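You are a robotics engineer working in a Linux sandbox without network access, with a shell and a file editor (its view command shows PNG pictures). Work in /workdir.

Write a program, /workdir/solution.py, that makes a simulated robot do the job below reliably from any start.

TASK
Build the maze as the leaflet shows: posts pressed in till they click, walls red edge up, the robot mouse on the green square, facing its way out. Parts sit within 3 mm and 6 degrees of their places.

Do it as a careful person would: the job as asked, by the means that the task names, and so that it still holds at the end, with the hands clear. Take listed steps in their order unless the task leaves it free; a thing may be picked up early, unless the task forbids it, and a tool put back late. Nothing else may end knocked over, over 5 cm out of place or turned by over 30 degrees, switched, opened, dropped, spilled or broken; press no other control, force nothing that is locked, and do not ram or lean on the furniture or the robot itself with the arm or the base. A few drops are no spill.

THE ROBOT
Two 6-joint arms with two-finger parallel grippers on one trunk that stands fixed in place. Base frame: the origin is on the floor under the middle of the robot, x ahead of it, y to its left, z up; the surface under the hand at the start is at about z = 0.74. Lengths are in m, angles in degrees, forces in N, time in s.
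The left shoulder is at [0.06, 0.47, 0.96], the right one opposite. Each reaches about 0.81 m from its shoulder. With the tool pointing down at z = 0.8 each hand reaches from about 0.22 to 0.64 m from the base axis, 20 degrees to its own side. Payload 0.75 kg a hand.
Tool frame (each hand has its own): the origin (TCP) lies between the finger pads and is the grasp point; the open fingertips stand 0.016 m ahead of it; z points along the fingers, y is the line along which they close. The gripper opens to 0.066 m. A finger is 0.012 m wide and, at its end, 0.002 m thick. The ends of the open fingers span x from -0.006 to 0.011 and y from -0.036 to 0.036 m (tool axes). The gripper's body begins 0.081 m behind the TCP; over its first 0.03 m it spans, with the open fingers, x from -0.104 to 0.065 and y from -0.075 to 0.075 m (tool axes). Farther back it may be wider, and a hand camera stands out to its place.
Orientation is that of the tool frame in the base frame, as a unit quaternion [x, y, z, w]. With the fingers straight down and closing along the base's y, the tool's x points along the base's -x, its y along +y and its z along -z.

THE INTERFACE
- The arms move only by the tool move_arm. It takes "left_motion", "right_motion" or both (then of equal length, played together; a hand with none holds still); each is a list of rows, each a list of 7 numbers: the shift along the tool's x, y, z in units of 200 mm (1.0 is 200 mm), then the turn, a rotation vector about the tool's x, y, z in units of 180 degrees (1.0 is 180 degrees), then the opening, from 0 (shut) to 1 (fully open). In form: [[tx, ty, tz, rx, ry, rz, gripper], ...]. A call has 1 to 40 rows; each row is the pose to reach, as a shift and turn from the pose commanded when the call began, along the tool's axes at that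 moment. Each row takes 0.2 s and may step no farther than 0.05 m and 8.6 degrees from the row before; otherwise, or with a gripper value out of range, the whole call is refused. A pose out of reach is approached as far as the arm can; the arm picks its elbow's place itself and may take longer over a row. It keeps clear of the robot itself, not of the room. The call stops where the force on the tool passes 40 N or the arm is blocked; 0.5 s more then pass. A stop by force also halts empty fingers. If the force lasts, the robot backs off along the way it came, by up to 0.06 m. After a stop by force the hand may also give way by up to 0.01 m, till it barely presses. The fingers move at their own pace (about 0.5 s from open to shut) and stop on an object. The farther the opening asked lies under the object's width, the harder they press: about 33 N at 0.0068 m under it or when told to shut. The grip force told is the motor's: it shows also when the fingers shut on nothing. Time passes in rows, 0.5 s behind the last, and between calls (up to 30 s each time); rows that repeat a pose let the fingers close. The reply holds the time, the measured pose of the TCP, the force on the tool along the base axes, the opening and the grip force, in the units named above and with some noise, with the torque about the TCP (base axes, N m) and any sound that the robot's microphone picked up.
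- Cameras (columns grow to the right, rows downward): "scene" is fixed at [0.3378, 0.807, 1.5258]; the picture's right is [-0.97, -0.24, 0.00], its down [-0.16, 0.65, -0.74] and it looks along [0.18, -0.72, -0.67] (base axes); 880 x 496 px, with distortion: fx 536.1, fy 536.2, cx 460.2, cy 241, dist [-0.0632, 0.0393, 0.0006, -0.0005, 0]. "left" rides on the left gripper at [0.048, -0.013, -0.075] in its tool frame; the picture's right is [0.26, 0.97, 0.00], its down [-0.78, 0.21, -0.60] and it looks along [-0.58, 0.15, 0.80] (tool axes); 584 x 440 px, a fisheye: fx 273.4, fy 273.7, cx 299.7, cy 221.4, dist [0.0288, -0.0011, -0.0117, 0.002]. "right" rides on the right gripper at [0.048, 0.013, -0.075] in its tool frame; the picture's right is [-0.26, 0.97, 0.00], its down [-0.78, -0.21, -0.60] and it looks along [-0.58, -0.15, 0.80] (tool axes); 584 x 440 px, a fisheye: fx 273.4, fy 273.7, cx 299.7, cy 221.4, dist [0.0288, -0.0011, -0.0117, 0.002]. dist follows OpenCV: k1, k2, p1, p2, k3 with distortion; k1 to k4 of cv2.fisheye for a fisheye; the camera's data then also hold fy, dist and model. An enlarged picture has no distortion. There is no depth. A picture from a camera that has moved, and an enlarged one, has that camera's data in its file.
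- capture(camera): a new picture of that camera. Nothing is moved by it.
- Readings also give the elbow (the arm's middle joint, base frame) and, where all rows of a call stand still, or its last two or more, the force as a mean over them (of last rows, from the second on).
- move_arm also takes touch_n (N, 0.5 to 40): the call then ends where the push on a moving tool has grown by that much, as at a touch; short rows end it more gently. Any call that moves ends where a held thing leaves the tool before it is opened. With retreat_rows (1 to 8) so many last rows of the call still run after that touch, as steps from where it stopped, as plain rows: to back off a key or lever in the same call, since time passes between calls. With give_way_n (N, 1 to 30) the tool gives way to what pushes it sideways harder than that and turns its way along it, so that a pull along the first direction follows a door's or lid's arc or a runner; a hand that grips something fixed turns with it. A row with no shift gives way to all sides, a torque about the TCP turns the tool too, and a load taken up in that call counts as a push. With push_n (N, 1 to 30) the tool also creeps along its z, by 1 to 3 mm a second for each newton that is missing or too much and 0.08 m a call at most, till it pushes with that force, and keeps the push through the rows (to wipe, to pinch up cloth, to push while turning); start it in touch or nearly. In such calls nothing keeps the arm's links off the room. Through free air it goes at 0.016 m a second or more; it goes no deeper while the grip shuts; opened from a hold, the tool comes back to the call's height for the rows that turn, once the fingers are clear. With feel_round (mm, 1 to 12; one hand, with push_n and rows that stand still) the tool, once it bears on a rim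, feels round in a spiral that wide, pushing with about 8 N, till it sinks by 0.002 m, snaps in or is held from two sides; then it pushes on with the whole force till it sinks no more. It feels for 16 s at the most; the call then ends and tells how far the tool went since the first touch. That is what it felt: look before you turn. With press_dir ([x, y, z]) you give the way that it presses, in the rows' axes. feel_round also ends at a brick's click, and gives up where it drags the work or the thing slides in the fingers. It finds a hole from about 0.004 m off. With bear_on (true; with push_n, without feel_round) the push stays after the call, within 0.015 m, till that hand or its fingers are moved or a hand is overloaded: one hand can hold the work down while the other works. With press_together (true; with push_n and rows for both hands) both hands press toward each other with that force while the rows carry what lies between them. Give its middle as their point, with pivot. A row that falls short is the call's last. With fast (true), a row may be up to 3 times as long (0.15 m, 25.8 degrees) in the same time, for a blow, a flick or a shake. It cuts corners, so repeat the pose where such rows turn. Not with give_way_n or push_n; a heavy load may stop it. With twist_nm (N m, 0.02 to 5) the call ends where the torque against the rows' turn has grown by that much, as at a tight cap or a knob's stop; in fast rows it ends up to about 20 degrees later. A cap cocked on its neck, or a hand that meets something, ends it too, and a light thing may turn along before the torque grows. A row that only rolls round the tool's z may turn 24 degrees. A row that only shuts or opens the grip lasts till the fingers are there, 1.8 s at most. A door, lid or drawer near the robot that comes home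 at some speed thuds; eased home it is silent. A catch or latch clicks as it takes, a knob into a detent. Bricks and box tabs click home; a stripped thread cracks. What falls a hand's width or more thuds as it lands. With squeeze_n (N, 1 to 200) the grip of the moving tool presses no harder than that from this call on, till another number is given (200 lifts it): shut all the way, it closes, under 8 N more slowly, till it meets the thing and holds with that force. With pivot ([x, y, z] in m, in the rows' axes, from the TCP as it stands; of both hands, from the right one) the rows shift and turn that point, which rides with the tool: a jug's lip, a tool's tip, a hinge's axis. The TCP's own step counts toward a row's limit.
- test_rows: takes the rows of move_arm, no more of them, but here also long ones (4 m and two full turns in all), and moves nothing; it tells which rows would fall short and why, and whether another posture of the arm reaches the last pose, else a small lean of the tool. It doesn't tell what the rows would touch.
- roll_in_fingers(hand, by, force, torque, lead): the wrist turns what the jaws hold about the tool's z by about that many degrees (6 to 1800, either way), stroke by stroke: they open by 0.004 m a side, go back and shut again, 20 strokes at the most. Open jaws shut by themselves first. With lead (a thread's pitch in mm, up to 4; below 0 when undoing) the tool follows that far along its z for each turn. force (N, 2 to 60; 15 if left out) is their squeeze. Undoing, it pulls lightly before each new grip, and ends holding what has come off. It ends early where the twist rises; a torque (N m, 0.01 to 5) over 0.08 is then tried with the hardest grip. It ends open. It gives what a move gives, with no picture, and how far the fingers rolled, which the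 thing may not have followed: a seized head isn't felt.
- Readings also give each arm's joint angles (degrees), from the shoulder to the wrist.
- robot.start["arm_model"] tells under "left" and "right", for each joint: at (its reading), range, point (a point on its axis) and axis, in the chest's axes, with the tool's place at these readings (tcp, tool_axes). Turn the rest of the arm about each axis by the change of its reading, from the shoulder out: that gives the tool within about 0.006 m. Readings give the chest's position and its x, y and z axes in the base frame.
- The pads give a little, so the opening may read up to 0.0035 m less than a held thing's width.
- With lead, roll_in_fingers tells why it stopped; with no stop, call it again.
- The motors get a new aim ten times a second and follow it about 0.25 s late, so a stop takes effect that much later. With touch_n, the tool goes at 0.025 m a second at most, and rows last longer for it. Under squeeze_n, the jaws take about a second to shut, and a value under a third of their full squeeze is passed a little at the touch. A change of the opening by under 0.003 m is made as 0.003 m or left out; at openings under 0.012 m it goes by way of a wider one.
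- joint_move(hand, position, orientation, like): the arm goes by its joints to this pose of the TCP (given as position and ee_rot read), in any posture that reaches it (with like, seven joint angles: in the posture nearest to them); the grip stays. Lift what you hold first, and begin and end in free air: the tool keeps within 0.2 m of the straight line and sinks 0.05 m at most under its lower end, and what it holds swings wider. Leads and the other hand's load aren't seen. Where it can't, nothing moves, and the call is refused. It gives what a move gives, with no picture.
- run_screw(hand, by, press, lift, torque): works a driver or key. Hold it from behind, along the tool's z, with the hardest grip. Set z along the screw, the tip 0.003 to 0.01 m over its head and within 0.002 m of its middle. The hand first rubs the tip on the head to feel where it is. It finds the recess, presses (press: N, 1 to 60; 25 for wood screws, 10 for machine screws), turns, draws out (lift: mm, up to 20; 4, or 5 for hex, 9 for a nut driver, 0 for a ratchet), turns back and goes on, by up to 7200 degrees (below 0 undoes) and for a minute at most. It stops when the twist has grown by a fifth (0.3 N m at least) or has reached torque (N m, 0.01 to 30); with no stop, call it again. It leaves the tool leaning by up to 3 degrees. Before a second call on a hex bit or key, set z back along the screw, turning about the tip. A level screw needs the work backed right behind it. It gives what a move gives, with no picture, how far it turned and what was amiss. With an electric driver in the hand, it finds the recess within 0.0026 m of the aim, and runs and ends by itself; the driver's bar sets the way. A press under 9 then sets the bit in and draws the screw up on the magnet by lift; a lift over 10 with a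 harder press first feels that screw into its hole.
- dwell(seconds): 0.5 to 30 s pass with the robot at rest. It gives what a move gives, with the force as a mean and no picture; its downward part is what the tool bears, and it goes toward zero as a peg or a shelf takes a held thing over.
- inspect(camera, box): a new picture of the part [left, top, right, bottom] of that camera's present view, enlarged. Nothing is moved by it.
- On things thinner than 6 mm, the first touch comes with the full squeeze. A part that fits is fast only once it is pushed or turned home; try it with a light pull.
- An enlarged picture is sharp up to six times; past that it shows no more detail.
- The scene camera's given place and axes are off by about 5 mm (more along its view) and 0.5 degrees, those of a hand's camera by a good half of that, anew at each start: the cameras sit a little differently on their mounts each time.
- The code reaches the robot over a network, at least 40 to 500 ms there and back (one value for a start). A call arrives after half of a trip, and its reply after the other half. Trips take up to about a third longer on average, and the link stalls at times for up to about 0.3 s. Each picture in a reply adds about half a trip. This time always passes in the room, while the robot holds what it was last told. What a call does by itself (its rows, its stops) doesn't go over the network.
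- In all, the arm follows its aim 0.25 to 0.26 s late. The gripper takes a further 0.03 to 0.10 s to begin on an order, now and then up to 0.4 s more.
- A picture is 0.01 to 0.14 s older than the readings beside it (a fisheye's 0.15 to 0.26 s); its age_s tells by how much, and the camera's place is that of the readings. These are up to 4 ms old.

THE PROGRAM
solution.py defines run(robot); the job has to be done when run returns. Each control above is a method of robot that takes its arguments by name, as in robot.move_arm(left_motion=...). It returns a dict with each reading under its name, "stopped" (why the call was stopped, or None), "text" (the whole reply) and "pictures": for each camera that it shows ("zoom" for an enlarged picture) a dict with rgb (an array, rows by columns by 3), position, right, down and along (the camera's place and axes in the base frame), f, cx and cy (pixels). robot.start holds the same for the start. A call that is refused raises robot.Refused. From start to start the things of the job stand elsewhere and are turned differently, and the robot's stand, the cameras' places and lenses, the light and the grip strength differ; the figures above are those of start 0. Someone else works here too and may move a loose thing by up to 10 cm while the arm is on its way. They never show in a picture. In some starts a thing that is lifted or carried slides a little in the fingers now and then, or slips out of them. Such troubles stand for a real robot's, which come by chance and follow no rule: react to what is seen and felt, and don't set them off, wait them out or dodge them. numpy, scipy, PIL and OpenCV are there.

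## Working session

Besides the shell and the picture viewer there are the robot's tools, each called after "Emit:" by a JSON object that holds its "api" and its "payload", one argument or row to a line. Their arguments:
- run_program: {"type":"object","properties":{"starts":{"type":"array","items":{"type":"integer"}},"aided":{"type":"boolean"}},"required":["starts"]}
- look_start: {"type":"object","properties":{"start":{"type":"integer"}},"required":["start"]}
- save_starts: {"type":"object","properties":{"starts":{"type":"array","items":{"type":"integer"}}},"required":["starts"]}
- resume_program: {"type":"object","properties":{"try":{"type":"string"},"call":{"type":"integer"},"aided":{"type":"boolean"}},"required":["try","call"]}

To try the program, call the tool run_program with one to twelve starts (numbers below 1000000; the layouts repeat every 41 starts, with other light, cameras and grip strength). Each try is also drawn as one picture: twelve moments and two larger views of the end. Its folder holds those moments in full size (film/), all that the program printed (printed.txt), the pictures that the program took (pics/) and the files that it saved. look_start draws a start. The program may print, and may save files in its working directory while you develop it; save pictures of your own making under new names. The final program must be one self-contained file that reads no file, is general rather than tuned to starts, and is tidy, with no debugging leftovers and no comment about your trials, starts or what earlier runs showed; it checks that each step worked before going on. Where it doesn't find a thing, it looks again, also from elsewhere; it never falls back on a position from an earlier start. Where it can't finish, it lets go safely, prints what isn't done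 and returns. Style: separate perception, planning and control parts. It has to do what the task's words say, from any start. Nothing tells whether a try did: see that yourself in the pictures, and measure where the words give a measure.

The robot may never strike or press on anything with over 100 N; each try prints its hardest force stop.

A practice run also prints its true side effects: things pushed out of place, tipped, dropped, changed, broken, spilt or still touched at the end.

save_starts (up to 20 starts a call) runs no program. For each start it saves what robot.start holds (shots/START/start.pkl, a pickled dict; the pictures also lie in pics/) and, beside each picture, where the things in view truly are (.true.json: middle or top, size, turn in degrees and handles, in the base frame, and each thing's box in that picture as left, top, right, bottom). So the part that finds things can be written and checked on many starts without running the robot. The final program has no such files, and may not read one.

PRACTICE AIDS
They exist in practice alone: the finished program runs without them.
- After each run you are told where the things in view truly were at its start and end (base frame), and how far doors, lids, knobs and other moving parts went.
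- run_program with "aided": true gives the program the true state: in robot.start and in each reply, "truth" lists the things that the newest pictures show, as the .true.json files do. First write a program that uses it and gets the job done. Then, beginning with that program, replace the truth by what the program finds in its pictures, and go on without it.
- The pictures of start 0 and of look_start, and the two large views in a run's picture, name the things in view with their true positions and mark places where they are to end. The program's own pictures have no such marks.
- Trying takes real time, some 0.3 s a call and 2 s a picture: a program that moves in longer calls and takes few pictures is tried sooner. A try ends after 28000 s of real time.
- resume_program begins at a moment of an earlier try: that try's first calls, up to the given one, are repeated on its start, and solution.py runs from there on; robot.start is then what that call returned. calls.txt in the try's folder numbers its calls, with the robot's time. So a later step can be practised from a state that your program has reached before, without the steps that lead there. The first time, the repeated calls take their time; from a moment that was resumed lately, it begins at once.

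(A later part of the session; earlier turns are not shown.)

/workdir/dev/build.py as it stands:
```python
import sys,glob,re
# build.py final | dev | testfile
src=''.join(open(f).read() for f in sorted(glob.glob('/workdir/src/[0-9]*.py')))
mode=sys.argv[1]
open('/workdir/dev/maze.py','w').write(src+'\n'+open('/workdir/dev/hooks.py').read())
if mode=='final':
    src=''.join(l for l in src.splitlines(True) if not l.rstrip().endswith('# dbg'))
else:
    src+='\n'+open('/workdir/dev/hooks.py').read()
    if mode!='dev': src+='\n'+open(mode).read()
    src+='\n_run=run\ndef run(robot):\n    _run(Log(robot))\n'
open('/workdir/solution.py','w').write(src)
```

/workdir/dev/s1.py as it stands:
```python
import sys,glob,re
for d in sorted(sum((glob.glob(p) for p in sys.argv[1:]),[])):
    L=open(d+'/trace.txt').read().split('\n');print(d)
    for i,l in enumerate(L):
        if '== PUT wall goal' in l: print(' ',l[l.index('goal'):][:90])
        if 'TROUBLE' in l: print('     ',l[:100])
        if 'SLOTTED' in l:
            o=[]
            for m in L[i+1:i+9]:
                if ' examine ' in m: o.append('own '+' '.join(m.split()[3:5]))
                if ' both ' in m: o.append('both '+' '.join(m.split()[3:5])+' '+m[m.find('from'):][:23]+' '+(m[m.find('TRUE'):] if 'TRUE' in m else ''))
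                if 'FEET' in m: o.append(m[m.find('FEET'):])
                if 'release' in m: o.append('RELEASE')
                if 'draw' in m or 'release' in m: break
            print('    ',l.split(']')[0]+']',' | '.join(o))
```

```bash
cd /workdir && head -70 runs/082_start34/trace.txt | cut -c1-230 && python3 dev/build.py dev
```

```text
[1 p0] SLOTTED [0. 0.]
[2 p1] examine 39 68 slip [-2.65 -0.61 -2.5  -0.05 -3.9   2.43] board 196 226 [-0.59 -0.11  1.59] at [90.39 -0.21 31.75] TRUE d [1.6 1.7 5.4] dyaw 0.0 tilt 10/7.1
[2 p1]   way left 0.00 0 3.31 10
[4 p2] both 176 185 moved [ 4.58  6.22  4.79 13.82 -5.61 -0.  ] board 190 315 [-0.5  -0.12  0.2 ] from [-0.23  0.85  0.48] TRUE d [0.  0.3 0.7] dyaw 1.7 tilt 10/8.8
[4 p2]   way left 0.00 0 2.67 10
[6 p2]  FEET [-35.83   6.52  32.51  45.77   5.5   40.56]
[7 p2]    draw [6.47 0.74 0.32] [-13.2 -14.7   3.3]
[8 p2]    draw [8.6  5.41 7.7 ] [-12.7 -16.4   3.8]
[8 p2] == PUT wall goal [90.    0.73 31.04] r lean 52 hd 11 roll 10 J2 64 J4 -47 J5 37 cost 6.32
[8 p2]   way right 95.00 0 0.07 3
[9 p2] TEXT move_arm None ['right hand out of reach, approached as far as the arm can: row 1 (row 1: joint 2 at its end (1 is at the shoulder); short by 0.005 m and 0.0 degrees)']
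[11 p2] TROUBLE the right arm was held up: out of reach
[12 p2] CHECKPOINT recovered 547
[12 p2] == PUT wall goal [90.    0.73 31.04] r lean 52 hd 11 roll 10 J2 64 J4 -47 J5 37 cost 9.32
[12 p2]   way right 110.00 0 2.00 4
[14 p3] examine 86 100 slip [ 0.53 -0.06  0.59 -0.03  1.51  0.42] board 224 252 [ 0.22 -0.1   1.11] at [85.94 -6.24 56.14] TRUE d [-1.4  1.8  2. ] dyaw 2.1 tilt 8/7.4
[14 p3]   way left 0.00 0 0.51 10
[16 p4] both 139 158 moved [-0.25  1.81  1.82  0.56 -2.65  2.44] board 220 319 [0.11 0.13 0.34] from [-0.23  0.85  0.47] TRUE d [-0.3  0.2  0.2] dyaw -0.3 tilt 9/7.9
[16 p4]   way left 0.00 0 1.77 10
[18 p4]  twist [-0.8   1.32 -2.33]
[18 p4]   way right 0.00 0 1.74 1
[20 p5] examine 64 74 slip [-1.    0.1   1.86 -0.65 -0.11  0.3 ] board 231 253 [ 0.15 -0.27  0.9 ] at [87.07 -5.7  56.6 ] TRUE d [-2.   0.4  0.6] dyaw -0.2 tilt 8/7.8
[20 p5]   way left 200.00 0 1.19 11
[22 p6] both 144 162 moved [-2.07 -0.01  0.36 -0.61  0.16 -0.04] board 230 320 [-0.3   0.    0.12] from [-0.23  0.85  0.48] TRUE d [0.  0.2 0.2] dyaw -0.1 tilt 8/7.1
[22 p6]   way left 0.00 0 0.75 10
[24 p6]  twist [-0.14  0.11 -0.12]
[24 p6]    from [-4.25 -1.07 16.03]
[25 p6]    down 6.51 [-0.9  -0.64  6.44]
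[26 p6]    down 1.76 [-0.56 -0.35  2.65]
[27 p6]    down 0.00 [0.83 0.37 1.27]
[28 p6]    feel [-2.  0.] [-0.7  -0.28  1.16] [-7.   -0.44  2.5 ] 2.50
[29 p6]    feel [-0.2  0. ] [-0.67 -0.3  -2.61] [-18.39  -2.87   3.1 ] 2.50
[30 p6]    feel [-0.67 -0.3 ] [-0.18 -0.09 -3.61] [-17.7   -3.29   5.2 ] 2.50
[31 p6]    sink [90.03  0.18  2.38] [-6.3 -6.8  2.7]
[32 p6]    sink [90.34  0.42  1.56] [-6.5 -7.   3.6]
[33 p6]    sink [90.34  0.42  1.46] [-6.9 -7.7  4.7]
[33 p6] SLOTTED [ 0.34 -0.31]
[34 p7] examine 63 73 slip [-0.83  0.14  1.59 -0.63 -0.08  0.47] board 140 152 [-0.12 -0.37  0.83] at [92.62  0.32 32.71] TRUE d [-2.5  0.4  0.5] dyaw 0.2 tilt 8/8.0
[34 p7]   way left 160.00 0 2.00 11
[36 p8] both 137 151 moved [-2.16 -0.06 -0.1  -0.28  0.09 -0.23] board 208 302 [-0.65  0.04  0.32] from [-0.23  0.85  0.47] TRUE d [-0.4  0.4 -0.4] dyaw 0.4 tilt 8/7.7
[36 p8]   way left 0.00 0 0.91 10
[38 p8]  FEET [-40.54  -0.16  32.38  41.45   0.69  32.85]
[39 p8] release
[40 p8]    draw [-1.85 -0.98  6.91] [-5.5 -5.5 -2.5]
[42 p9] check wall 48 50 [90.33 -0.3  -0.11] moved [ 0.33 -0.3  -0.11 -0.02  0.32 -0.21] TRUE d [-0.4  0.3  0.1] dyaw 0.2 tilt 0/0.3
[42 p9] CHECKPOINT built 577
[42 p9] == TAKE wall [  61.74 -310.8   -12.  ] r lean 35 hd 88 roll -10 J2 57 J4 43 J5 68 [-16.   0.  31.] skew 10.00 cost 2.08
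[42 p9]   way right 80.00 0 2.00 17
[44 p10] locate wall 77 86 [  61.26 -310.3   -12.66] moved [-0.48  0.49 -0.66  0.13 -0.06 -0.22] TRUE d [-0.2 -0.7  0.7] dyaw -0.0 tilt 0/0.1
[44 p10]    from [-7.59 -1.5  32.36]
[45 p10]    down 14.68 [-4.35  1.34 15.49]
[46 p10]    down 5.84 [-1.87 -0.48  7.4 ]
[47 p10]    down 1.42 [-0.54  0.57  1.74]
[48 p10]    down 0.00 [1.44 0.65 0.52]
[49 p10] clasp 11.00 12.00 [-5.26 -0.62  2.2 ] [0.54 0.34 0.09]
[50 p10]    draw [-2.68  0.56  5.71] [-1.  -0.6 -5.9]
[52 p11] examine 73 82 slip [ 0.56 -1.35 -0.43  1.13 -0.84 -0.39] board 33 73 [0.12 0.81 1.49] at [  65.27 -308.44   28.58] TRUE d [-0.1 -1.5  0.7] dyaw 0.2 tilt 10/9.6
[52 p11] CHECKPOINT taken 587
[52 p11] == PUT wall goal [ 45.73 -45.    31.04] r lean 34 hd 82 roll -6 J2 65 J4 34 J5 63 cost 5.58
[52 p11]   way right 130.00 0 2.00 8
[54 p12] examine 76 82 slip [ 0.33  0.14 -0.31 -0.06  0.21  0.09] board 139 160 [ 0.55 -0.13  0.56] at [ 36.63 -46.48  56.4 ] TRUE d [-0.2 -0.6  0.7] dyaw -0.1 tilt 7/6.9
[54 p12]   way left 0.00 0 4.00 10
[56 p13] both 144 160 moved [-0.19  0.43  1.13  1.16 -0.47  0.5 ] board 234 293 [-0.13 -0.15  0.42] from [-0.56  0.54  0.63] TRUE d [ 1.1 -0.6 -0.4] dyaw -0.6 tilt 7/7.4
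[56 p13]   way left 0.00 0 4.00 10
[58 p13]  twist [-0.92  0.38 -0.6 ]
[58 p13]    from [-4.11  4.22 16.6 ]
[59 p13]    down 6.80 [-2.4   0.96  6.25]
[60 p13]    down 1.90 [-1.29 -0.16  1.11]
[61 p13]    down 0.00 [-0.84 -0.38  0.01]
[62 p13]    feel [-2.  0.] [-1.57 -0.44  1.13] [-18.73   1.68   4.3 ] 2.50
```

Emit:
{"api": "run_program", "payload": {
  "starts": [34,52,55,48],
  "aided": true
}}

```text
start 34: the program ran to its end; ended at 1241 s after 691 calls; force stops 0; side effects: none; picture: runs/083_start34/film.png
truly, at the start (base frame, m): maze wall middle [0.402, -0.298, 0.76], turned -88.0 degrees; maze wall middle [0.48, -0.303, 0.76], turned -83.0 degrees; maze wall middle [0.549, -0.341, 0.76], turned -91.0 degrees; maze wall middle [0.579, -0.283, 0.76], turned -91.0 degrees; maze wall middle [0.621, -0.311, 0.76], turned -78.0 degrees; maze wall middle [0.702, -0.333, 0.76], turned -93.0 degrees; goal beacon middle [0.645, 0.265, 0.77], turned 90.0 degrees; robot mouse middle [0.681, 0.343, 0.756], turned -77.0 degrees; maze post middle [0.455, 0.325, 0.768], turned -90.0 degrees; maze post middle [0.505, 0.325, 0.768], turned -90.0 degrees; maze post middle [0.555, 0.325, 0.768], turned -90.0 degrees; maze post middle [0.455, 0.275, 0.768], turned -90.0 degrees; maze post middle [0.505, 0.275, 0.768], turned -90.0 degrees; maze post middle [0.555, 0.275, 0.768], turned -90.0 degrees
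truly, at the end (base frame, m): maze wall middle [0.65, 0.0, 0.772], turned 180.0 degrees; maze wall middle [0.47, 0.09, 0.772], turned 0.0 degrees; maze wall middle [0.514, 0.045, 0.772], turned -90.0 degrees; maze wall middle [0.605, 0.135, 0.772], turned -90.0 degrees; maze wall middle [0.606, -0.045, 0.772], turned -90.0 degrees; maze wall middle [0.56, -0.09, 0.772], turned 180.0 degrees; goal beacon middle [0.65, -0.045, 0.77], turned 3.0 degrees; robot mouse middle [0.471, 0.135, 0.768], turned -90.0 degrees; maze post middle [0.515, 0.09, 0.768], turned -1.0 degrees; maze post middle [0.515, 0.0, 0.768], turned -90.0 degrees; maze post middle [0.515, -0.09, 0.768], turned -90.0 degrees; maze post middle [0.605, 0.0, 0.768], turned -180.0 degrees; maze post middle [0.605, 0.09, 0.768], turned 2.0 degrees; maze post middle [0.605, -0.09, 0.768], turned 180.0 degrees
The maze is built.

start 52: the program ran to its end; ended at 1220 s after 695 calls; force stops 0; side effects: none; picture: runs/083_start52/film.png
truly, at the start (base frame, m): maze wall middle [0.353, -0.238, 0.76], turned -60.0 degrees; maze wall middle [0.452, -0.314, 0.76], turned -94.0 degrees; maze wall middle [0.521, -0.262, 0.76], turned -121.0 degrees; maze wall middle [0.581, -0.28, 0.76], turned -73.0 degrees; maze wall middle [0.647, -0.333, 0.76], turned -84.0 degrees; maze wall middle [0.684, -0.272, 0.76], turned -95.0 degrees; goal beacon middle [0.645, 0.265, 0.77], turned 90.0 degrees; robot mouse middle [0.606, 0.406, 0.756], turned -98.0 degrees; maze post middle [0.455, 0.325, 0.768], turned -90.0 degrees; maze post middle [0.505, 0.325, 0.768], turned -90.0 degrees; maze post middle [0.555, 0.325, 0.768], turned -90.0 degrees; maze post middle [0.455, 0.275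, 0.768], turned -90.0 degrees; maze post middle [0.505, 0.275, 0.768], turned -90.0 degrees; maze post middle [0.555, 0.275, 0.768], turned -90.0 degrees
truly, at the end (base frame, m): maze wall middle [0.65, 0.0, 0.772], turned -180.0 degrees; maze wall middle [0.515, 0.045, 0.772], turned -90.0 degrees; maze wall middle [0.605, 0.135, 0.772], turned -90.0 degrees; maze wall middle [0.47, 0.09, 0.772], turned 0.0 degrees; maze wall middle [0.605, -0.045, 0.772], turned -90.0 degrees; maze wall middle [0.56, -0.09, 0.772], turned -180.0 degrees; goal beacon middle [0.65, -0.045, 0.77], turned 34.0 degrees; robot mouse middle [0.472, 0.134, 0.768], turned -91.0 degrees; maze post middle [0.515, 0.09, 0.768], turned 0.0 degrees; maze post middle [0.515, 0.0, 0.768], turned -90.0 degrees; maze post middle [0.515, -0.09, 0.768], turned -180.0 degrees; maze post middle [0.605, 0.0, 0.768], turned 180.0 degrees; maze post middle [0.605, 0.09, 0.768], turned 1.0 degrees; maze post middle [0.605, -0.09, 0.768], turned -87.0 degrees
The maze is built.

start 55: the program ran to its end; ended at 1159 s after 745 calls; force stops 0; side effects: none; picture: runs/083_start55/film.png
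truly, at the start (base frame, m): maze wall middle [0.389, -0.177, 0.76], turned -71.0 degrees; maze wall middle [0.401, -0.297, 0.76], turned -66.0 degrees; maze wall middle [0.538, -0.324, 0.76], turned -67.0 degrees; maze wall middle [0.583, -0.285, 0.76], turned -91.0 degrees; maze wall middle [0.635, -0.295, 0.76], turned -96.0 degrees; maze wall middle [0.726, -0.324, 0.76], turned -106.0 degrees; goal beacon middle [0.645, 0.265, 0.77], turned 90.0 degrees; robot mouse middle [0.769, 0.262, 0.756], turned -69.0 degrees; maze post middle [0.455, 0.325, 0.768], turned -90.0 degrees; maze post middle [0.505, 0.325, 0.768], turned -90.0 degrees; maze post middle [0.555, 0.325, 0.768], turned -90.0 degrees; maze post middle [0.455, 0.275, 0.768], turned -90.0 degrees; maze post middle [0.505, 0.275, 0.768], turned -90.0 degrees; maze post middle [0.555, 0.275, 0.768], turned -90.0 degrees
truly, at the end (base frame, m): maze wall middle [0.605, 0.136, 0.772], turned -90.0 degrees; maze wall middle [0.65, 0.0, 0.772], turned 0.0 degrees; maze wall middle [0.515, 0.045, 0.772], turned 90.0 degrees; maze wall middle [0.47, 0.09, 0.772], turned 0.0 degrees; maze wall middle [0.605, -0.045, 0.772], turned -90.0 degrees; maze wall middle [0.561, -0.089, 0.772], turned -180.0 degrees; goal beacon middle [0.65, -0.045, 0.77], turned -2.0 degrees; robot mouse middle [0.471, 0.135, 0.768], turned -91.0 degrees; maze post middle [0.515, 0.09, 0.768], turned -2.0 degrees; maze post middle [0.515, 0.0, 0.768], turned -3.0 degrees; maze post middle [0.515, -0.09, 0.768], turned -90.0 degrees; maze post middle [0.605, 0.0, 0.768], turned -179.0 degrees; maze post middle [0.605, 0.09, 0.768], turned 0.0 degrees; maze post middle [0.605, -0.09, 0.768], turned -180.0 degrees
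wall from (2, 2) to (2, 3): the wall has slid in the fingers
The maze is built.

start 48: the program ran to its end; ended at 1175 s after 716 calls; force stops 0; side effects: none; picture: runs/083_start48/film.png
truly, at the start (base frame, m): maze wall middle [0.337, -0.291, 0.76], turned -88.0 degrees; maze wall middle [0.408, -0.26, 0.76], turned -99.0 degrees; maze wall middle [0.524, -0.337, 0.76], turned -69.0 degrees; maze wall middle [0.579, -0.342, 0.76], turned -106.0 degrees; maze wall middle [0.647, -0.278, 0.76], turned -94.0 degrees; maze wall middle [0.685, -0.261, 0.76], turned -83.0 degrees; goal beacon middle [0.645, 0.265, 0.77], turned 90.0 degrees; robot mouse middle [0.731, 0.248, 0.756], turned -38.0 degrees; maze post middle [0.455, 0.325, 0.768], turned -90.0 degrees; maze post middle [0.505, 0.325, 0.768], turned -90.0 degrees; maze post middle [0.555, 0.325, 0.768], turned -90.0 degrees; maze post middle [0.455, 0.275, 0.768], turned -90.0 degrees; maze post middle [0.505, 0.275, 0.768], turned -90.0 degrees; maze post middle [0.555, 0.275, 0.768], turned -90.0 degrees; leaflet middle [0.823, -0.111, 0.873], turned -91.0 degrees
truly, at the end (base frame, m): maze wall middle [0.65, 0.0, 0.772], turned 1.0 degrees; maze wall middle [0.47, 0.09, 0.772], turned 0.0 degrees; maze wall middle [0.516, 0.045, 0.772], turned 90.0 degrees; maze wall middle [0.606, 0.135, 0.772], turned 90.0 degrees; maze wall middle [0.605, -0.045, 0.772], turned -90.0 degrees; maze wall middle [0.56, -0.089, 0.772], turned -180.0 degrees; goal beacon middle [0.65, -0.045, 0.77], turned 12.0 degrees; robot mouse middle [0.47, 0.134, 0.768], turned -90.0 degrees; maze post middle [0.515, 0.09, 0.768], turned 2.0 degrees; maze post middle [0.605, 0.09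, 0.768], turned 180.0 degrees; maze post middle [0.515, -0.09, 0.768], turned 180.0 degrees; maze post middle [0.605, 0.0, 0.768], turned 179.0 degrees; maze post middle [0.515, 0.0, 0.768], turned -91.0 degrees; maze post middle [0.605, -0.09, 0.768], turned 179.0 degrees
The maze is built.
```

```bash
cd /workdir && python3 dev/s1.py 'runs/083_*' | cut -c1-250; grep -h "SLOTTED" runs/083_*/trace.txt | awk '{$1="";$2="";print}' | tr '\n' ';'
```

```text
runs/083_start34
  goal [ 45. 135.   0.] l lean 35 hd -88 roll 1 J2 61 J4 36 J5 61 cost 1.40
     [409 p84] RELEASE
  goal [-45.  45.  20.] r lean 40 hd 89 roll -1 J2 59 J4 43 J5 51 cost 1.59
     [442 p89] own 67 82 | both 123 136 from [-0.47  0.46  0.75 TRUE d [0.4 0.3 0.3] dyaw 0.2 tilt 1/0.8 | FEET [-40.33   0.25  19.77  41.67  -0.08  19.66] | RELEASE
  goal [-90.  90.   0.] l lean 15 hd 4 roll 1 J2 45 J4 -15 J5 53 cost 0.02
     [502 p100] RELEASE
  goal [90.    1.04 31.09] r lean 58 hd 6 roll 9 J2 65 J4 -61 J5 41 cost 8.24
     [537 p107] own 59 73 | both 133 148 from [-0.23  0.85  0.48 TRUE d [-0.4 -0.4 -0.3] dyaw -0.0 tilt 10/9.3 | FEET [-40.51   0.62  32.45  41.49   0.68  32.65] | RELEASE
  goal [ 45.73 -45.    31.04] r lean 35 hd 83 roll -6 J2 65 J4 35 J5 63 cost 5.39
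     [571 p114] own 72 83 | both 145 156 from [-0.56  0.55  0.62 TRUE d [ 0.1 -0.1 -0.1] dyaw -0.1 tilt 6/6.2 | FEET [-41.1   -1.13  31.56  40.9   -0.95  30.84] | RELEASE
  goal [  0. -90.   0.] r lean 25 hd 3 roll 1 J2 53 J4 -17 J5 49 cost 0.10
     [605 p120] RELEASE
runs/083_start48
  goal [ 45. 135.  10.] l lean 35 hd -89 roll 0 J2 60 J4 36 J5 62 cost 1.54
     [403 p84] own 64 89 | both 104 114 from [-0.77 -0.43  0.48 TRUE d [0.4 0.5 0.1] dyaw 0.0 tilt 0/0.5 | FEET [ 40.61  -0.55   9.25 -41.38  -0.52   8.61] | RELEASE
  goal [-45.  45.  20.] r lean 45 hd 90 roll 0 J2 61 J4 47 J5 51 cost 2.01
     [441 p91] own 65 83 | both 114 131 from [-0.58  0.33  0.74 TRUE d [-0.1 -0.2  0.9] dyaw 0.1 tilt 1/1.2 | FEET [-40.17  -0.81  20.82  41.81  -0.98  19.32] | RELEASE
  goal [-90.  90.   0.] l lean 15 hd -3 roll -1 J2 45 J4 -14 J5 51 cost 0.01
     [509 p104] RELEASE
  goal [90.    1.25 31.13] r lean 55 hd 8 roll 12 J2 65 J4 -57 J5 40 cost 9.51
     [540 p109] own 63 77 | both 113 152 from [-0.23  0.85  0.47 TRUE d [0.4 0.3 0. ] dyaw -0.3 tilt 12/11.5 | FEET [-40.52   0.5   31.51  41.48   0.97  31.28] | RELEASE
  goal [ 45.73 -45.    31.04] r lean 40 hd 81 roll -6 J2 63 J4 39 J5 59 cost 4.79
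     [578 p116] own 72 81 | both 131 152 from [-0.68  0.39  0.62 TRUE d [-0.4  0.1  0.1] dyaw 0.5 tilt 7/6.6 | FEET [-40.12  -0.33  32.05  41.88  -1.03  32.04] | RELEASE
  goal [  0. -90.   0.] r lean 26 hd 5 roll 3 J2 53 J4 -19 J5 49 cost 0.09
     [611 p122] RELEASE
runs/083_start52
  goal [ 45. 135.  10.] l lean 35 hd -89 roll 0 J2 61 J4 31 J5 66 cost 1.73
     [403 p84] own 63 85 | both 103 116 from [-0.76 -0.44  0.48 TRUE d [0.5 0.6 0.1] dyaw 0.1 tilt 1/0.8 | FEET [ 40.65  -0.41  10.34 -41.34  -0.21   9.46] | RELEASE
  goal [-45.  45.  20.] r lean 40 hd 90 roll -0 J2 58 J4 48 J5 49 cost 1.44
     [440 p91] own 71 94 | both 120 136 from [-0.48  0.47  0.74 TRUE d [-0.   0.6  0.3] dyaw 0.7 tilt 1/0.6 | FEET [-40.76   0.39  20.09  41.23  -0.61  19.23] | RELEASE
  goal [-90.  90.   0.] l lean 15 hd 0 roll -0 J2 46 J4 -18 J5 55 cost 0.02
     [500 p102] RELEASE
  goal [90.    1.04 31.09] r lean 50 hd 8 roll 10 J2 64 J4 -41 J5 40 cost 6.65
     [530 p107] own 85 96 | both 162 173 from [-0.22  0.84  0.49 TRUE d [ 0.3  0.5 -0.2] dyaw 0.3 tilt 10/8.9 | FEET [-40.53  -0.2   31.99  41.47  -0.65  30.89] | RELEASE
  goal [ 45.73 -45.    31.04] r lean 34 hd 83 roll -5 J2 63 J4 39 J5 61 cost 4.69
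     [567 p114] own 72 91 | both 132 161 from [-0.56  0.55  0.62 TRUE d [-1.1  0.8  0.9] dyaw 0.2 tilt 7/7.3 | FEET [-41.42  -0.68  31.51  40.53  -2.36  29.04] | RELEASE
  goal [  0. -90.   0.] r lean 30 hd 3 roll 2 J2 50 J4 -20 J5 42 cost 0.03
     [600 p120] RELEASE
runs/083_start55
  goal [ 45. 135.  20.] l lean 40 hd -92 roll -1 J2 63 J4 43 J5 73 cost 2.45
     [417 p92] own 52 68 | both 115 123 from [-0.76 -0.44  0.47 TRUE d [-0.6  0.6  0.3] dyaw 0.1 tilt 1/0.9 | FEET [ 40.72  -0.59  19.29 -41.27  -0.38  18.14] | RELEASE
  goal [-45.  45.  20.] r lean 45 hd 91 roll 1 J2 60 J4 47 J5 50 cost 1.93
     [456 p99] own 63 79 | both 120 130 from [-0.48  0.46  0.75 TRUE d [ 0.5  0.4 -0.3] dyaw -0.3 tilt 1/0.6 | FEET [-40.49  -0.58  21.44  41.5   -0.09  21.1 ] | RELEASE
  goal [-90.  90.   0.] l lean 15 hd -3 roll -1 J2 46 J4 -11 J5 56 cost 0.02
     [514 p110] RELEASE
  goal [90.    0.42 31.01] r lean 59 hd 6 roll 4 J2 65 J4 -64 J5 40 cost 5.39
      [536 p115] TROUBLE the wall has slid in the fingers
  goal [90.    1.25 31.13] r lean 50 hd 11 roll 13 J2 64 J4 -47 J5 38 cost 9.04
     [549 p116] own 60 71 | both 71 149 from [-0.24  0.86  0.45 TRUE d [-1.1  0.6 -0.7] dyaw 0.1 tilt 13/12.6 | RELEASE
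  goal [ 45.42 -45.    31.01] r lean 40 hd 83 roll -5 J2 61 J4 40 J5 57 cost 3.37
     [599 p125] own 59 67 | both 111 145 from [-0.56  0.54  0.62 TRUE d [ 0.2 -0.2 -0.4] dyaw -0.5 tilt 4/4.9 | FEET [-40.11  -0.12  31.01  41.88  -0.77  29.87] | RELEASE
  goal [  0. -90.   0.] r lean 28 hd 2 roll 1 J2 52 J4 -25 J5 45 cost 0.05
     [635 p131] RELEASE
  SLOTTED [ 0.08 -1.72];  SLOTTED [0.01 0.82];  SLOTTED [ 0.77 -0.31];  SLOTTED [-0.19 0.13];  SLOTTED [1.73 0.86];  SLOTTED [0.44 0.6 ];  SLOTTED [ 1.55 -2.5 ];  SLOTTED [1.34 0.85];  SLOTTED [ 0.35 -0.02];  SLOTTED [ 0. -0.67];  SLOTTED [0.62 1.21];  SLOTTED [0.49 0.37];  SLOTTED [ 1.56 -1.38];  SLOTTED [1. 0.76];  SLOTTED [0.87 0.3 ];  SLOTTED [ 0.38 -0.81];  SLOTTED [1.29 1.16];  SLOTTED [-0.3 -0.36];  SLOTTED [ 1.86 -0.69];  SLOTTED [-0.23 0.79];  SLOTTED [ 0.5 -0.2];  SLOTTED [ 0.34 -0.6 ];  SLOTTED [-0.96 1.69];  SLOTTED [0.93 0.48];
```

```bash
cd /workdir && python3 dev/build.py final && python3 dev/lint.py; awk 'length>120 {print FILENAME": "FNR}' solution.py; wc -l solution.py; grep -n -i "dbg\|trace(\|keep(\|checkpoint\|truth\|open(" solution.py; cp solution.py dev/final_084.py; rm -rf dev/src_084; cp -r src dev/src_084; diff dev/final_072.py solution.py
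```

```text
unused def run
unused arg model _eye
2475 solution.py
1872:    def reopen(self):
2419:            step.reopen()
2453:                    step.reopen()
312a313
> WALL_FEET = np.array([(-41, 0, 0), (41, 0, 0)]) * MM
731,735c732,744
< def held_in_both(kind, own, side, guesses, solids):
<     """The fit of a part in a hand to that hand's own view and one from the side."""
<     starts = [T for guess in guesses for T in scattered(guess, 0.5 * ASKEW, 6)]
<     fit = fit_part(kind, side, starts, ASKEW, solids, 7 * MM, [own])
<     return fit_part(kind, side, scattered(fit.pose, 0.2 * ASKEW, 4), ASKEW, solids, 3 * MM, [own])
---
> def held_in_both(kind, own, side, guesses, tool, solids):
>     """The fit of a part in a hand to that hand's own view and one from the side; it may have swung far."""
>     swung = [turned_about(guesses[-1], apply(tool, PINCH), angle * DEG * tool[:3, 1])
>              for angle in (6, -6, 12, -12, 20, -20)]
>     best = None
>     for poses in (guesses, swung):
>         starts = [T for guess in poses for T in scattered(guess, 0.5 * ASKEW, 6)]
>         fit = fit_part(kind, side, starts, ASKEW, solids, 7 * MM, [own])
>         fit = fit_part(kind, side, scattered(fit.pose, 0.2 * ASKEW, 4), ASKEW, solids, 3 * MM, [own])
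>         best = better(best, fit)
>         if best.convinces(0.65):
>             break
>     return best
2050a2060
>         Returns how many cameras have made the part out.
2069c2079,2080
<             both = held_in_both(part.kind, view, side, [part.pose, hand.tool @ guesses[0]], self.scene.solids(part))
---
>             both = held_in_both(part.kind, view, side, [part.pose, hand.tool @ guesses[0]], hand.tool,
>                                 self.scene.solids(part))
2073,2074c2084,2085
<                 return True
<         return fit.convinces()
---
>                 return 2
>         return int(fit.convinces())
2162a2174,2182
>     def astray(self, hand, part, place, stop):
>         """Whether a held wall has missed one of its slots: it then swings in the fingers and lets the hand sink on."""
>         if np.linalg.norm((hand.tool @ part.held - stop)[:2, 3]) > 4.5 * MM:
>             return True
>         if stop[2, 3] < place.pose[2, 3] + 5 * MM or self.examine(hand, part, twice=True) < 2:
>             return False
>         feet = apply(inv(place.pose) @ part.pose, WALL_FEET)
>         return feet[:, 2].max() > HEIGHT - 2.5 * MM or np.abs(feet[:, 1]).max() > 3.5 * MM
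> 
2170a2191,2192
>             if not np.isfinite(strain(hand, hand.model.inverse((stop @ inv(part.held))[None]))[0]):
>                 raise Trouble(f"the {part.kind.name} does not reach its place as it now hangs")
2175c2197,2198
<                         and hand.sink(point, end[2], 8 * MM) < 4 * MM):
---
>                         and hand.sink(point, end[2], 8 * MM) < 4 * MM
>                         and not (part.kind is WALL and attempt < 4 and self.astray(hand, part, place, stop))):
```

Emit:
{"api": "run_program", "payload": {
  "starts": [36,37,38,39,40]
}}

```text
start 36: the program ran to its end; ended at 1213 s after 808 calls; force stops 0; side effects: none; picture: runs/084_start36/film.png
truly, at the start (base frame, m): maze wall middle [0.347, -0.203, 0.76], turned -74.0 degrees; maze wall middle [0.387, -0.3, 0.76], turned -105.0 degrees; maze wall middle [0.519, -0.283, 0.76], turned -71.0 degrees; maze wall middle [0.57, -0.272, 0.76], turned -81.0 degrees; maze wall middle [0.713, -0.289, 0.76], turned -93.0 degrees; maze wall middle [0.634, -0.258, 0.76], turned -88.0 degrees; goal beacon middle [0.645, 0.265, 0.77], turned 90.0 degrees; robot mouse middle [0.67, 0.378, 0.756], turned -35.0 degrees; maze post middle [0.455, 0.325, 0.768], turned -90.0 degrees; maze post middle [0.505, 0.325, 0.768], turned -90.0 degrees; maze post middle [0.555, 0.325, 0.768], turned -90.0 degrees; maze post middle [0.455, 0.275, 0.768], turned -90.0 degrees; maze post middle [0.505, 0.275, 0.768], turned -90.0 degrees; maze post middle [0.555, 0.275, 0.768], turned -90.0 degrees
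truly, at the end (base frame, m): maze wall middle [0.605, 0.135, 0.772], turned -90.0 degrees; maze wall middle [0.65, 0.0, 0.772], turned -180.0 degrees; maze wall middle [0.515, 0.045, 0.772], turned -90.0 degrees; maze wall middle [0.47, 0.09, 0.772], turned 0.0 degrees; maze wall middle [0.56, -0.089, 0.772], turned 180.0 degrees; maze wall middle [0.605, -0.045, 0.772], turned -90.0 degrees; goal beacon middle [0.65, -0.045, 0.77], turned 11.0 degrees; robot mouse middle [0.472, 0.133, 0.768], turned -90.0 degrees; maze post middle [0.515, 0.09, 0.768], turned 0.0 degrees; maze post middle [0.515, 0.0, 0.768], turned -88.0 degrees; maze post middle [0.515, -0.09, 0.768], turned -179.0 degrees; maze post middle [0.605, 0.0, 0.768], turned -180.0 degrees; maze post middle [0.605, 0.09, 0.768], turned 2.0 degrees; maze post middle [0.605, -0.09, 0.768], turned -180.0 degrees
post at (3, 1): the post has slid in the fingers
The maze is built.

start 37: the program ran to its end; ended at 1243 s after 715 calls; force stops 0; side effects: none; picture: runs/084_start37/film.png
truly, at the start (base frame, m): maze wall middle [0.429, -0.295, 0.76], turned -56.0 degrees; maze wall middle [0.495, -0.335, 0.76], turned -93.0 degrees; maze wall middle [0.552, -0.306, 0.76], turned -90.0 degrees; maze wall middle [0.598, -0.262, 0.76], turned -97.0 degrees; maze wall middle [0.645, -0.3, 0.76], turned -96.0 degrees; maze wall middle [0.758, -0.26, 0.76], turned -83.0 degrees; goal beacon middle [0.645, 0.265, 0.77], turned 90.0 degrees; robot mouse middle [0.751, 0.357, 0.756], turned -94.0 degrees; maze post middle [0.455, 0.325, 0.768], turned -90.0 degrees; maze post middle [0.505, 0.325, 0.768], turned -90.0 degrees; maze post middle [0.555, 0.325, 0.768], turned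 -90.0 degrees; maze post middle [0.455, 0.275, 0.768], turned -90.0 degrees; maze post middle [0.505, 0.275, 0.768], turned -90.0 degrees; maze post middle [0.555, 0.275, 0.768], turned -90.0 degrees
truly, at the end (base frame, m): maze wall middle [0.65, 0.0, 0.772], turned 180.0 degrees; maze wall middle [0.47, 0.09, 0.772], turned 0.0 degrees; maze wall middle [0.515, 0.045, 0.772], turned -90.0 degrees; maze wall middle [0.605, 0.135, 0.772], turned -90.0 degrees; maze wall middle [0.605, -0.045, 0.772], turned -90.0 degrees; maze wall middle [0.56, -0.089, 0.772], turned 180.0 degrees; goal beacon middle [0.65, -0.045, 0.77], turned -10.0 degrees; robot mouse middle [0.472, 0.135, 0.768], turned -90.0 degrees; maze post middle [0.515, 0.09, 0.768], turned 0.0 degrees; maze post middle [0.515, 0.0, 0.768], turned 0.0 degrees; maze post middle [0.515, -0.09, 0.768], turned -90.0 degrees; maze post middle [0.605, 0.0, 0.768], turned 180.0 degrees; maze post middle [0.605, 0.09, 0.768], turned -2.0 degrees; maze post middle [0.605, -0.09, 0.768], turned -180.0 degrees
The maze is built.

start 38: the program ran to its end; ended at 1079 s after 692 calls; force stops 0; side effects: none; picture: runs/084_start38/film.png
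truly, at the start (base frame, m): maze wall middle [0.339, -0.174, 0.76], turned -85.0 degrees; maze wall middle [0.396, -0.298, 0.76], turned -73.0 degrees; maze wall middle [0.452, -0.303, 0.76], turned -115.0 degrees; maze wall middle [0.516, -0.326, 0.76], turned -106.0 degrees; maze wall middle [0.645, -0.261, 0.76], turned -87.0 degrees; maze wall middle [0.734, -0.318, 0.76], turned -110.0 degrees; goal beacon middle [0.645, 0.265, 0.77], turned 90.0 degrees; robot mouse middle [0.732, 0.262, 0.756], turned -64.0 degrees; maze post middle [0.455, 0.325, 0.768], turned -90.0 degrees; maze post middle [0.505, 0.325, 0.768], turned -90.0 degrees; maze post middle [0.555, 0.325, 0.768], turned -90.0 degrees; maze post middle [0.455, 0.275, 0.768], turned -90.0 degrees; maze post middle [0.505, 0.275, 0.768], turned -90.0 degrees; maze post middle [0.555, 0.275, 0.768], turned -90.0 degrees
truly, at the end (base frame, m): maze wall middle [0.605, 0.135, 0.772], turned -90.0 degrees; maze wall middle [0.65, 0.0, 0.772], turned -180.0 degrees; maze wall middle [0.47, 0.09, 0.772], turned 0.0 degrees; maze wall middle [0.515, 0.046, 0.772], turned -91.0 degrees; maze wall middle [0.606, -0.044, 0.772], turned -90.0 degrees; maze wall middle [0.56, -0.089, 0.772], turned -180.0 degrees; goal beacon middle [0.65, -0.045, 0.77], turned 3.0 degrees; robot mouse middle [0.47, 0.136, 0.768], turned -92.0 degrees; maze post middle [0.515, 0.09, 0.768], turned 0.0 degrees; maze post middle [0.515, 0.0, 0.768], turned -91.0 degrees; maze post middle [0.515, -0.09, 0.768], turned 180.0 degrees; maze post middle [0.605, 0.0, 0.768], turned -180.0 degrees; maze post middle [0.605, 0.09, 0.768], turned 1.0 degrees; maze post middle [0.605, -0.09, 0.768], turned 180.0 degrees
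The maze is built.

start 39: the program ran to its end; ended at 1458 s after 967 calls; force stops 0; side effects: none; picture: runs/084_start39/film.png
truly, at the start (base frame, m): maze wall middle [0.415, -0.319, 0.76], turned -71.0 degrees; maze wall middle [0.471, -0.306, 0.76], turned -102.0 degrees; maze wall middle [0.537, -0.293, 0.76], turned -94.0 degrees; maze wall middle [0.579, -0.271, 0.76], turned -93.0 degrees; maze wall middle [0.641, -0.344, 0.76], turned -107.0 degrees; maze wall middle [0.689, -0.278, 0.76], turned -103.0 degrees; goal beacon middle [0.645, 0.265, 0.77], turned 90.0 degrees; robot mouse middle [0.626, 0.406, 0.756], turned -94.0 degrees; maze post middle [0.455, 0.325, 0.768], turned -90.0 degrees; maze post middle [0.505, 0.325, 0.768], turned -90.0 degrees; maze post middle [0.555, 0.325, 0.768], turned -90.0 degrees; maze post middle [0.455, 0.275, 0.768], turned -90.0 degrees; maze post middle [0.505, 0.275, 0.768], turned -90.0 degrees; maze post middle [0.555, 0.275, 0.768], turned -90.0 degrees
truly, at the end (base frame, m): maze wall middle [0.65, 0.0, 0.772], turned 0.0 degrees; maze wall middle [0.605, 0.135, 0.772], turned -90.0 degrees; maze wall middle [0.47, 0.09, 0.772], turned 0.0 degrees; maze wall middle [0.515, 0.045, 0.772], turned -90.0 degrees; maze wall middle [0.605, -0.045, 0.772], turned -90.0 degrees; maze wall middle [0.56, -0.09, 0.772], turned 179.0 degrees; goal beacon middle [0.65, -0.045, 0.77], turned 26.0 degrees; robot mouse middle [0.47, 0.135, 0.768], turned -91.0 degrees; maze post middle [0.515, 0.09, 0.768], turned -90.0 degrees; maze post middle [0.515, 0.0, 0.768], turned -91.0 degrees; maze post middle [0.515, -0.09, 0.768], turned 180.0 degrees; maze post middle [0.605,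 0.0, 0.768], turned -90.0 degrees; maze post middle [0.605, 0.09, 0.768], turned 1.0 degrees; maze post middle [0.605, -0.09, 0.768], turned 180.0 degrees
post at (2, 2): the post has slid in the fingers
post at (2, 2): the post does not reach its place as it now hangs
wall from (0, 2) to (1, 2): the wall does not go in
wall from (1, 0) to (1, 1): the wall has slid in the fingers
wall from (1, 0) to (1, 1): the wall has slid in the fingers
beacon on the gold square: the beacon has been moved
The maze is built.

start 40: the program ran to its end; ended at 1106 s after 746 calls; force stops 0; side effects: none; picture: runs/084_start40/film.png
truly, at the start (base frame, m): maze wall middle [0.387, -0.311, 0.76], turned -116.0 degrees; maze wall middle [0.47, -0.269, 0.76], turned -72.0 degrees; maze wall middle [0.533, -0.294, 0.76], turned -100.0 degrees; maze wall middle [0.591, -0.325, 0.76], turned -83.0 degrees; maze wall middle [0.644, -0.269, 0.76], turned -98.0 degrees; maze wall middle [0.684, -0.261, 0.76], turned -79.0 degrees; goal beacon middle [0.645, 0.265, 0.77], turned 90.0 degrees; robot mouse middle [0.742, 0.251, 0.756], turned -89.0 degrees; maze post middle [0.455, 0.325, 0.768], turned -90.0 degrees; maze post middle [0.505, 0.325, 0.768], turned -90.0 degrees; maze post middle [0.555, 0.325, 0.768], turned -90.0 degrees; maze post middle [0.455, 0.275, 0.768], turned -90.0 degrees; maze post middle [0.505, 0.275, 0.768], turned -90.0 degrees; maze post middle [0.555, 0.275, 0.768], turned -90.0 degrees
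truly, at the end (base frame, m): maze wall middle [0.605, -0.045, 0.772], turned 90.0 degrees; maze wall middle [0.515, 0.045, 0.772], turned -90.0 degrees; maze wall middle [0.606, 0.135, 0.772], turned -90.0 degrees; maze wall middle [0.47, 0.09, 0.772], turned 0.0 degrees; maze wall middle [0.65, 0.0, 0.772], turned 180.0 degrees; maze wall middle [0.56, -0.091, 0.772], turned -180.0 degrees; goal beacon middle [0.65, -0.045, 0.77], turned -2.0 degrees; robot mouse middle [0.471, 0.134, 0.768], turned -91.0 degrees; maze post middle [0.515, 0.09, 0.768], turned 0.0 degrees; maze post middle [0.515, 0.0, 0.768], turned -90.0 degrees; maze post middle [0.515, -0.09, 0.768], turned 180.0 degrees; maze post middle [0.605, 0.0, 0.768], turned 180.0 degrees; maze post middle [0.605, 0.09, 0.768], turned -3.0 degrees; maze post middle [0.605, -0.09, 0.768], turned 180.0 degrees
The maze is built.
```

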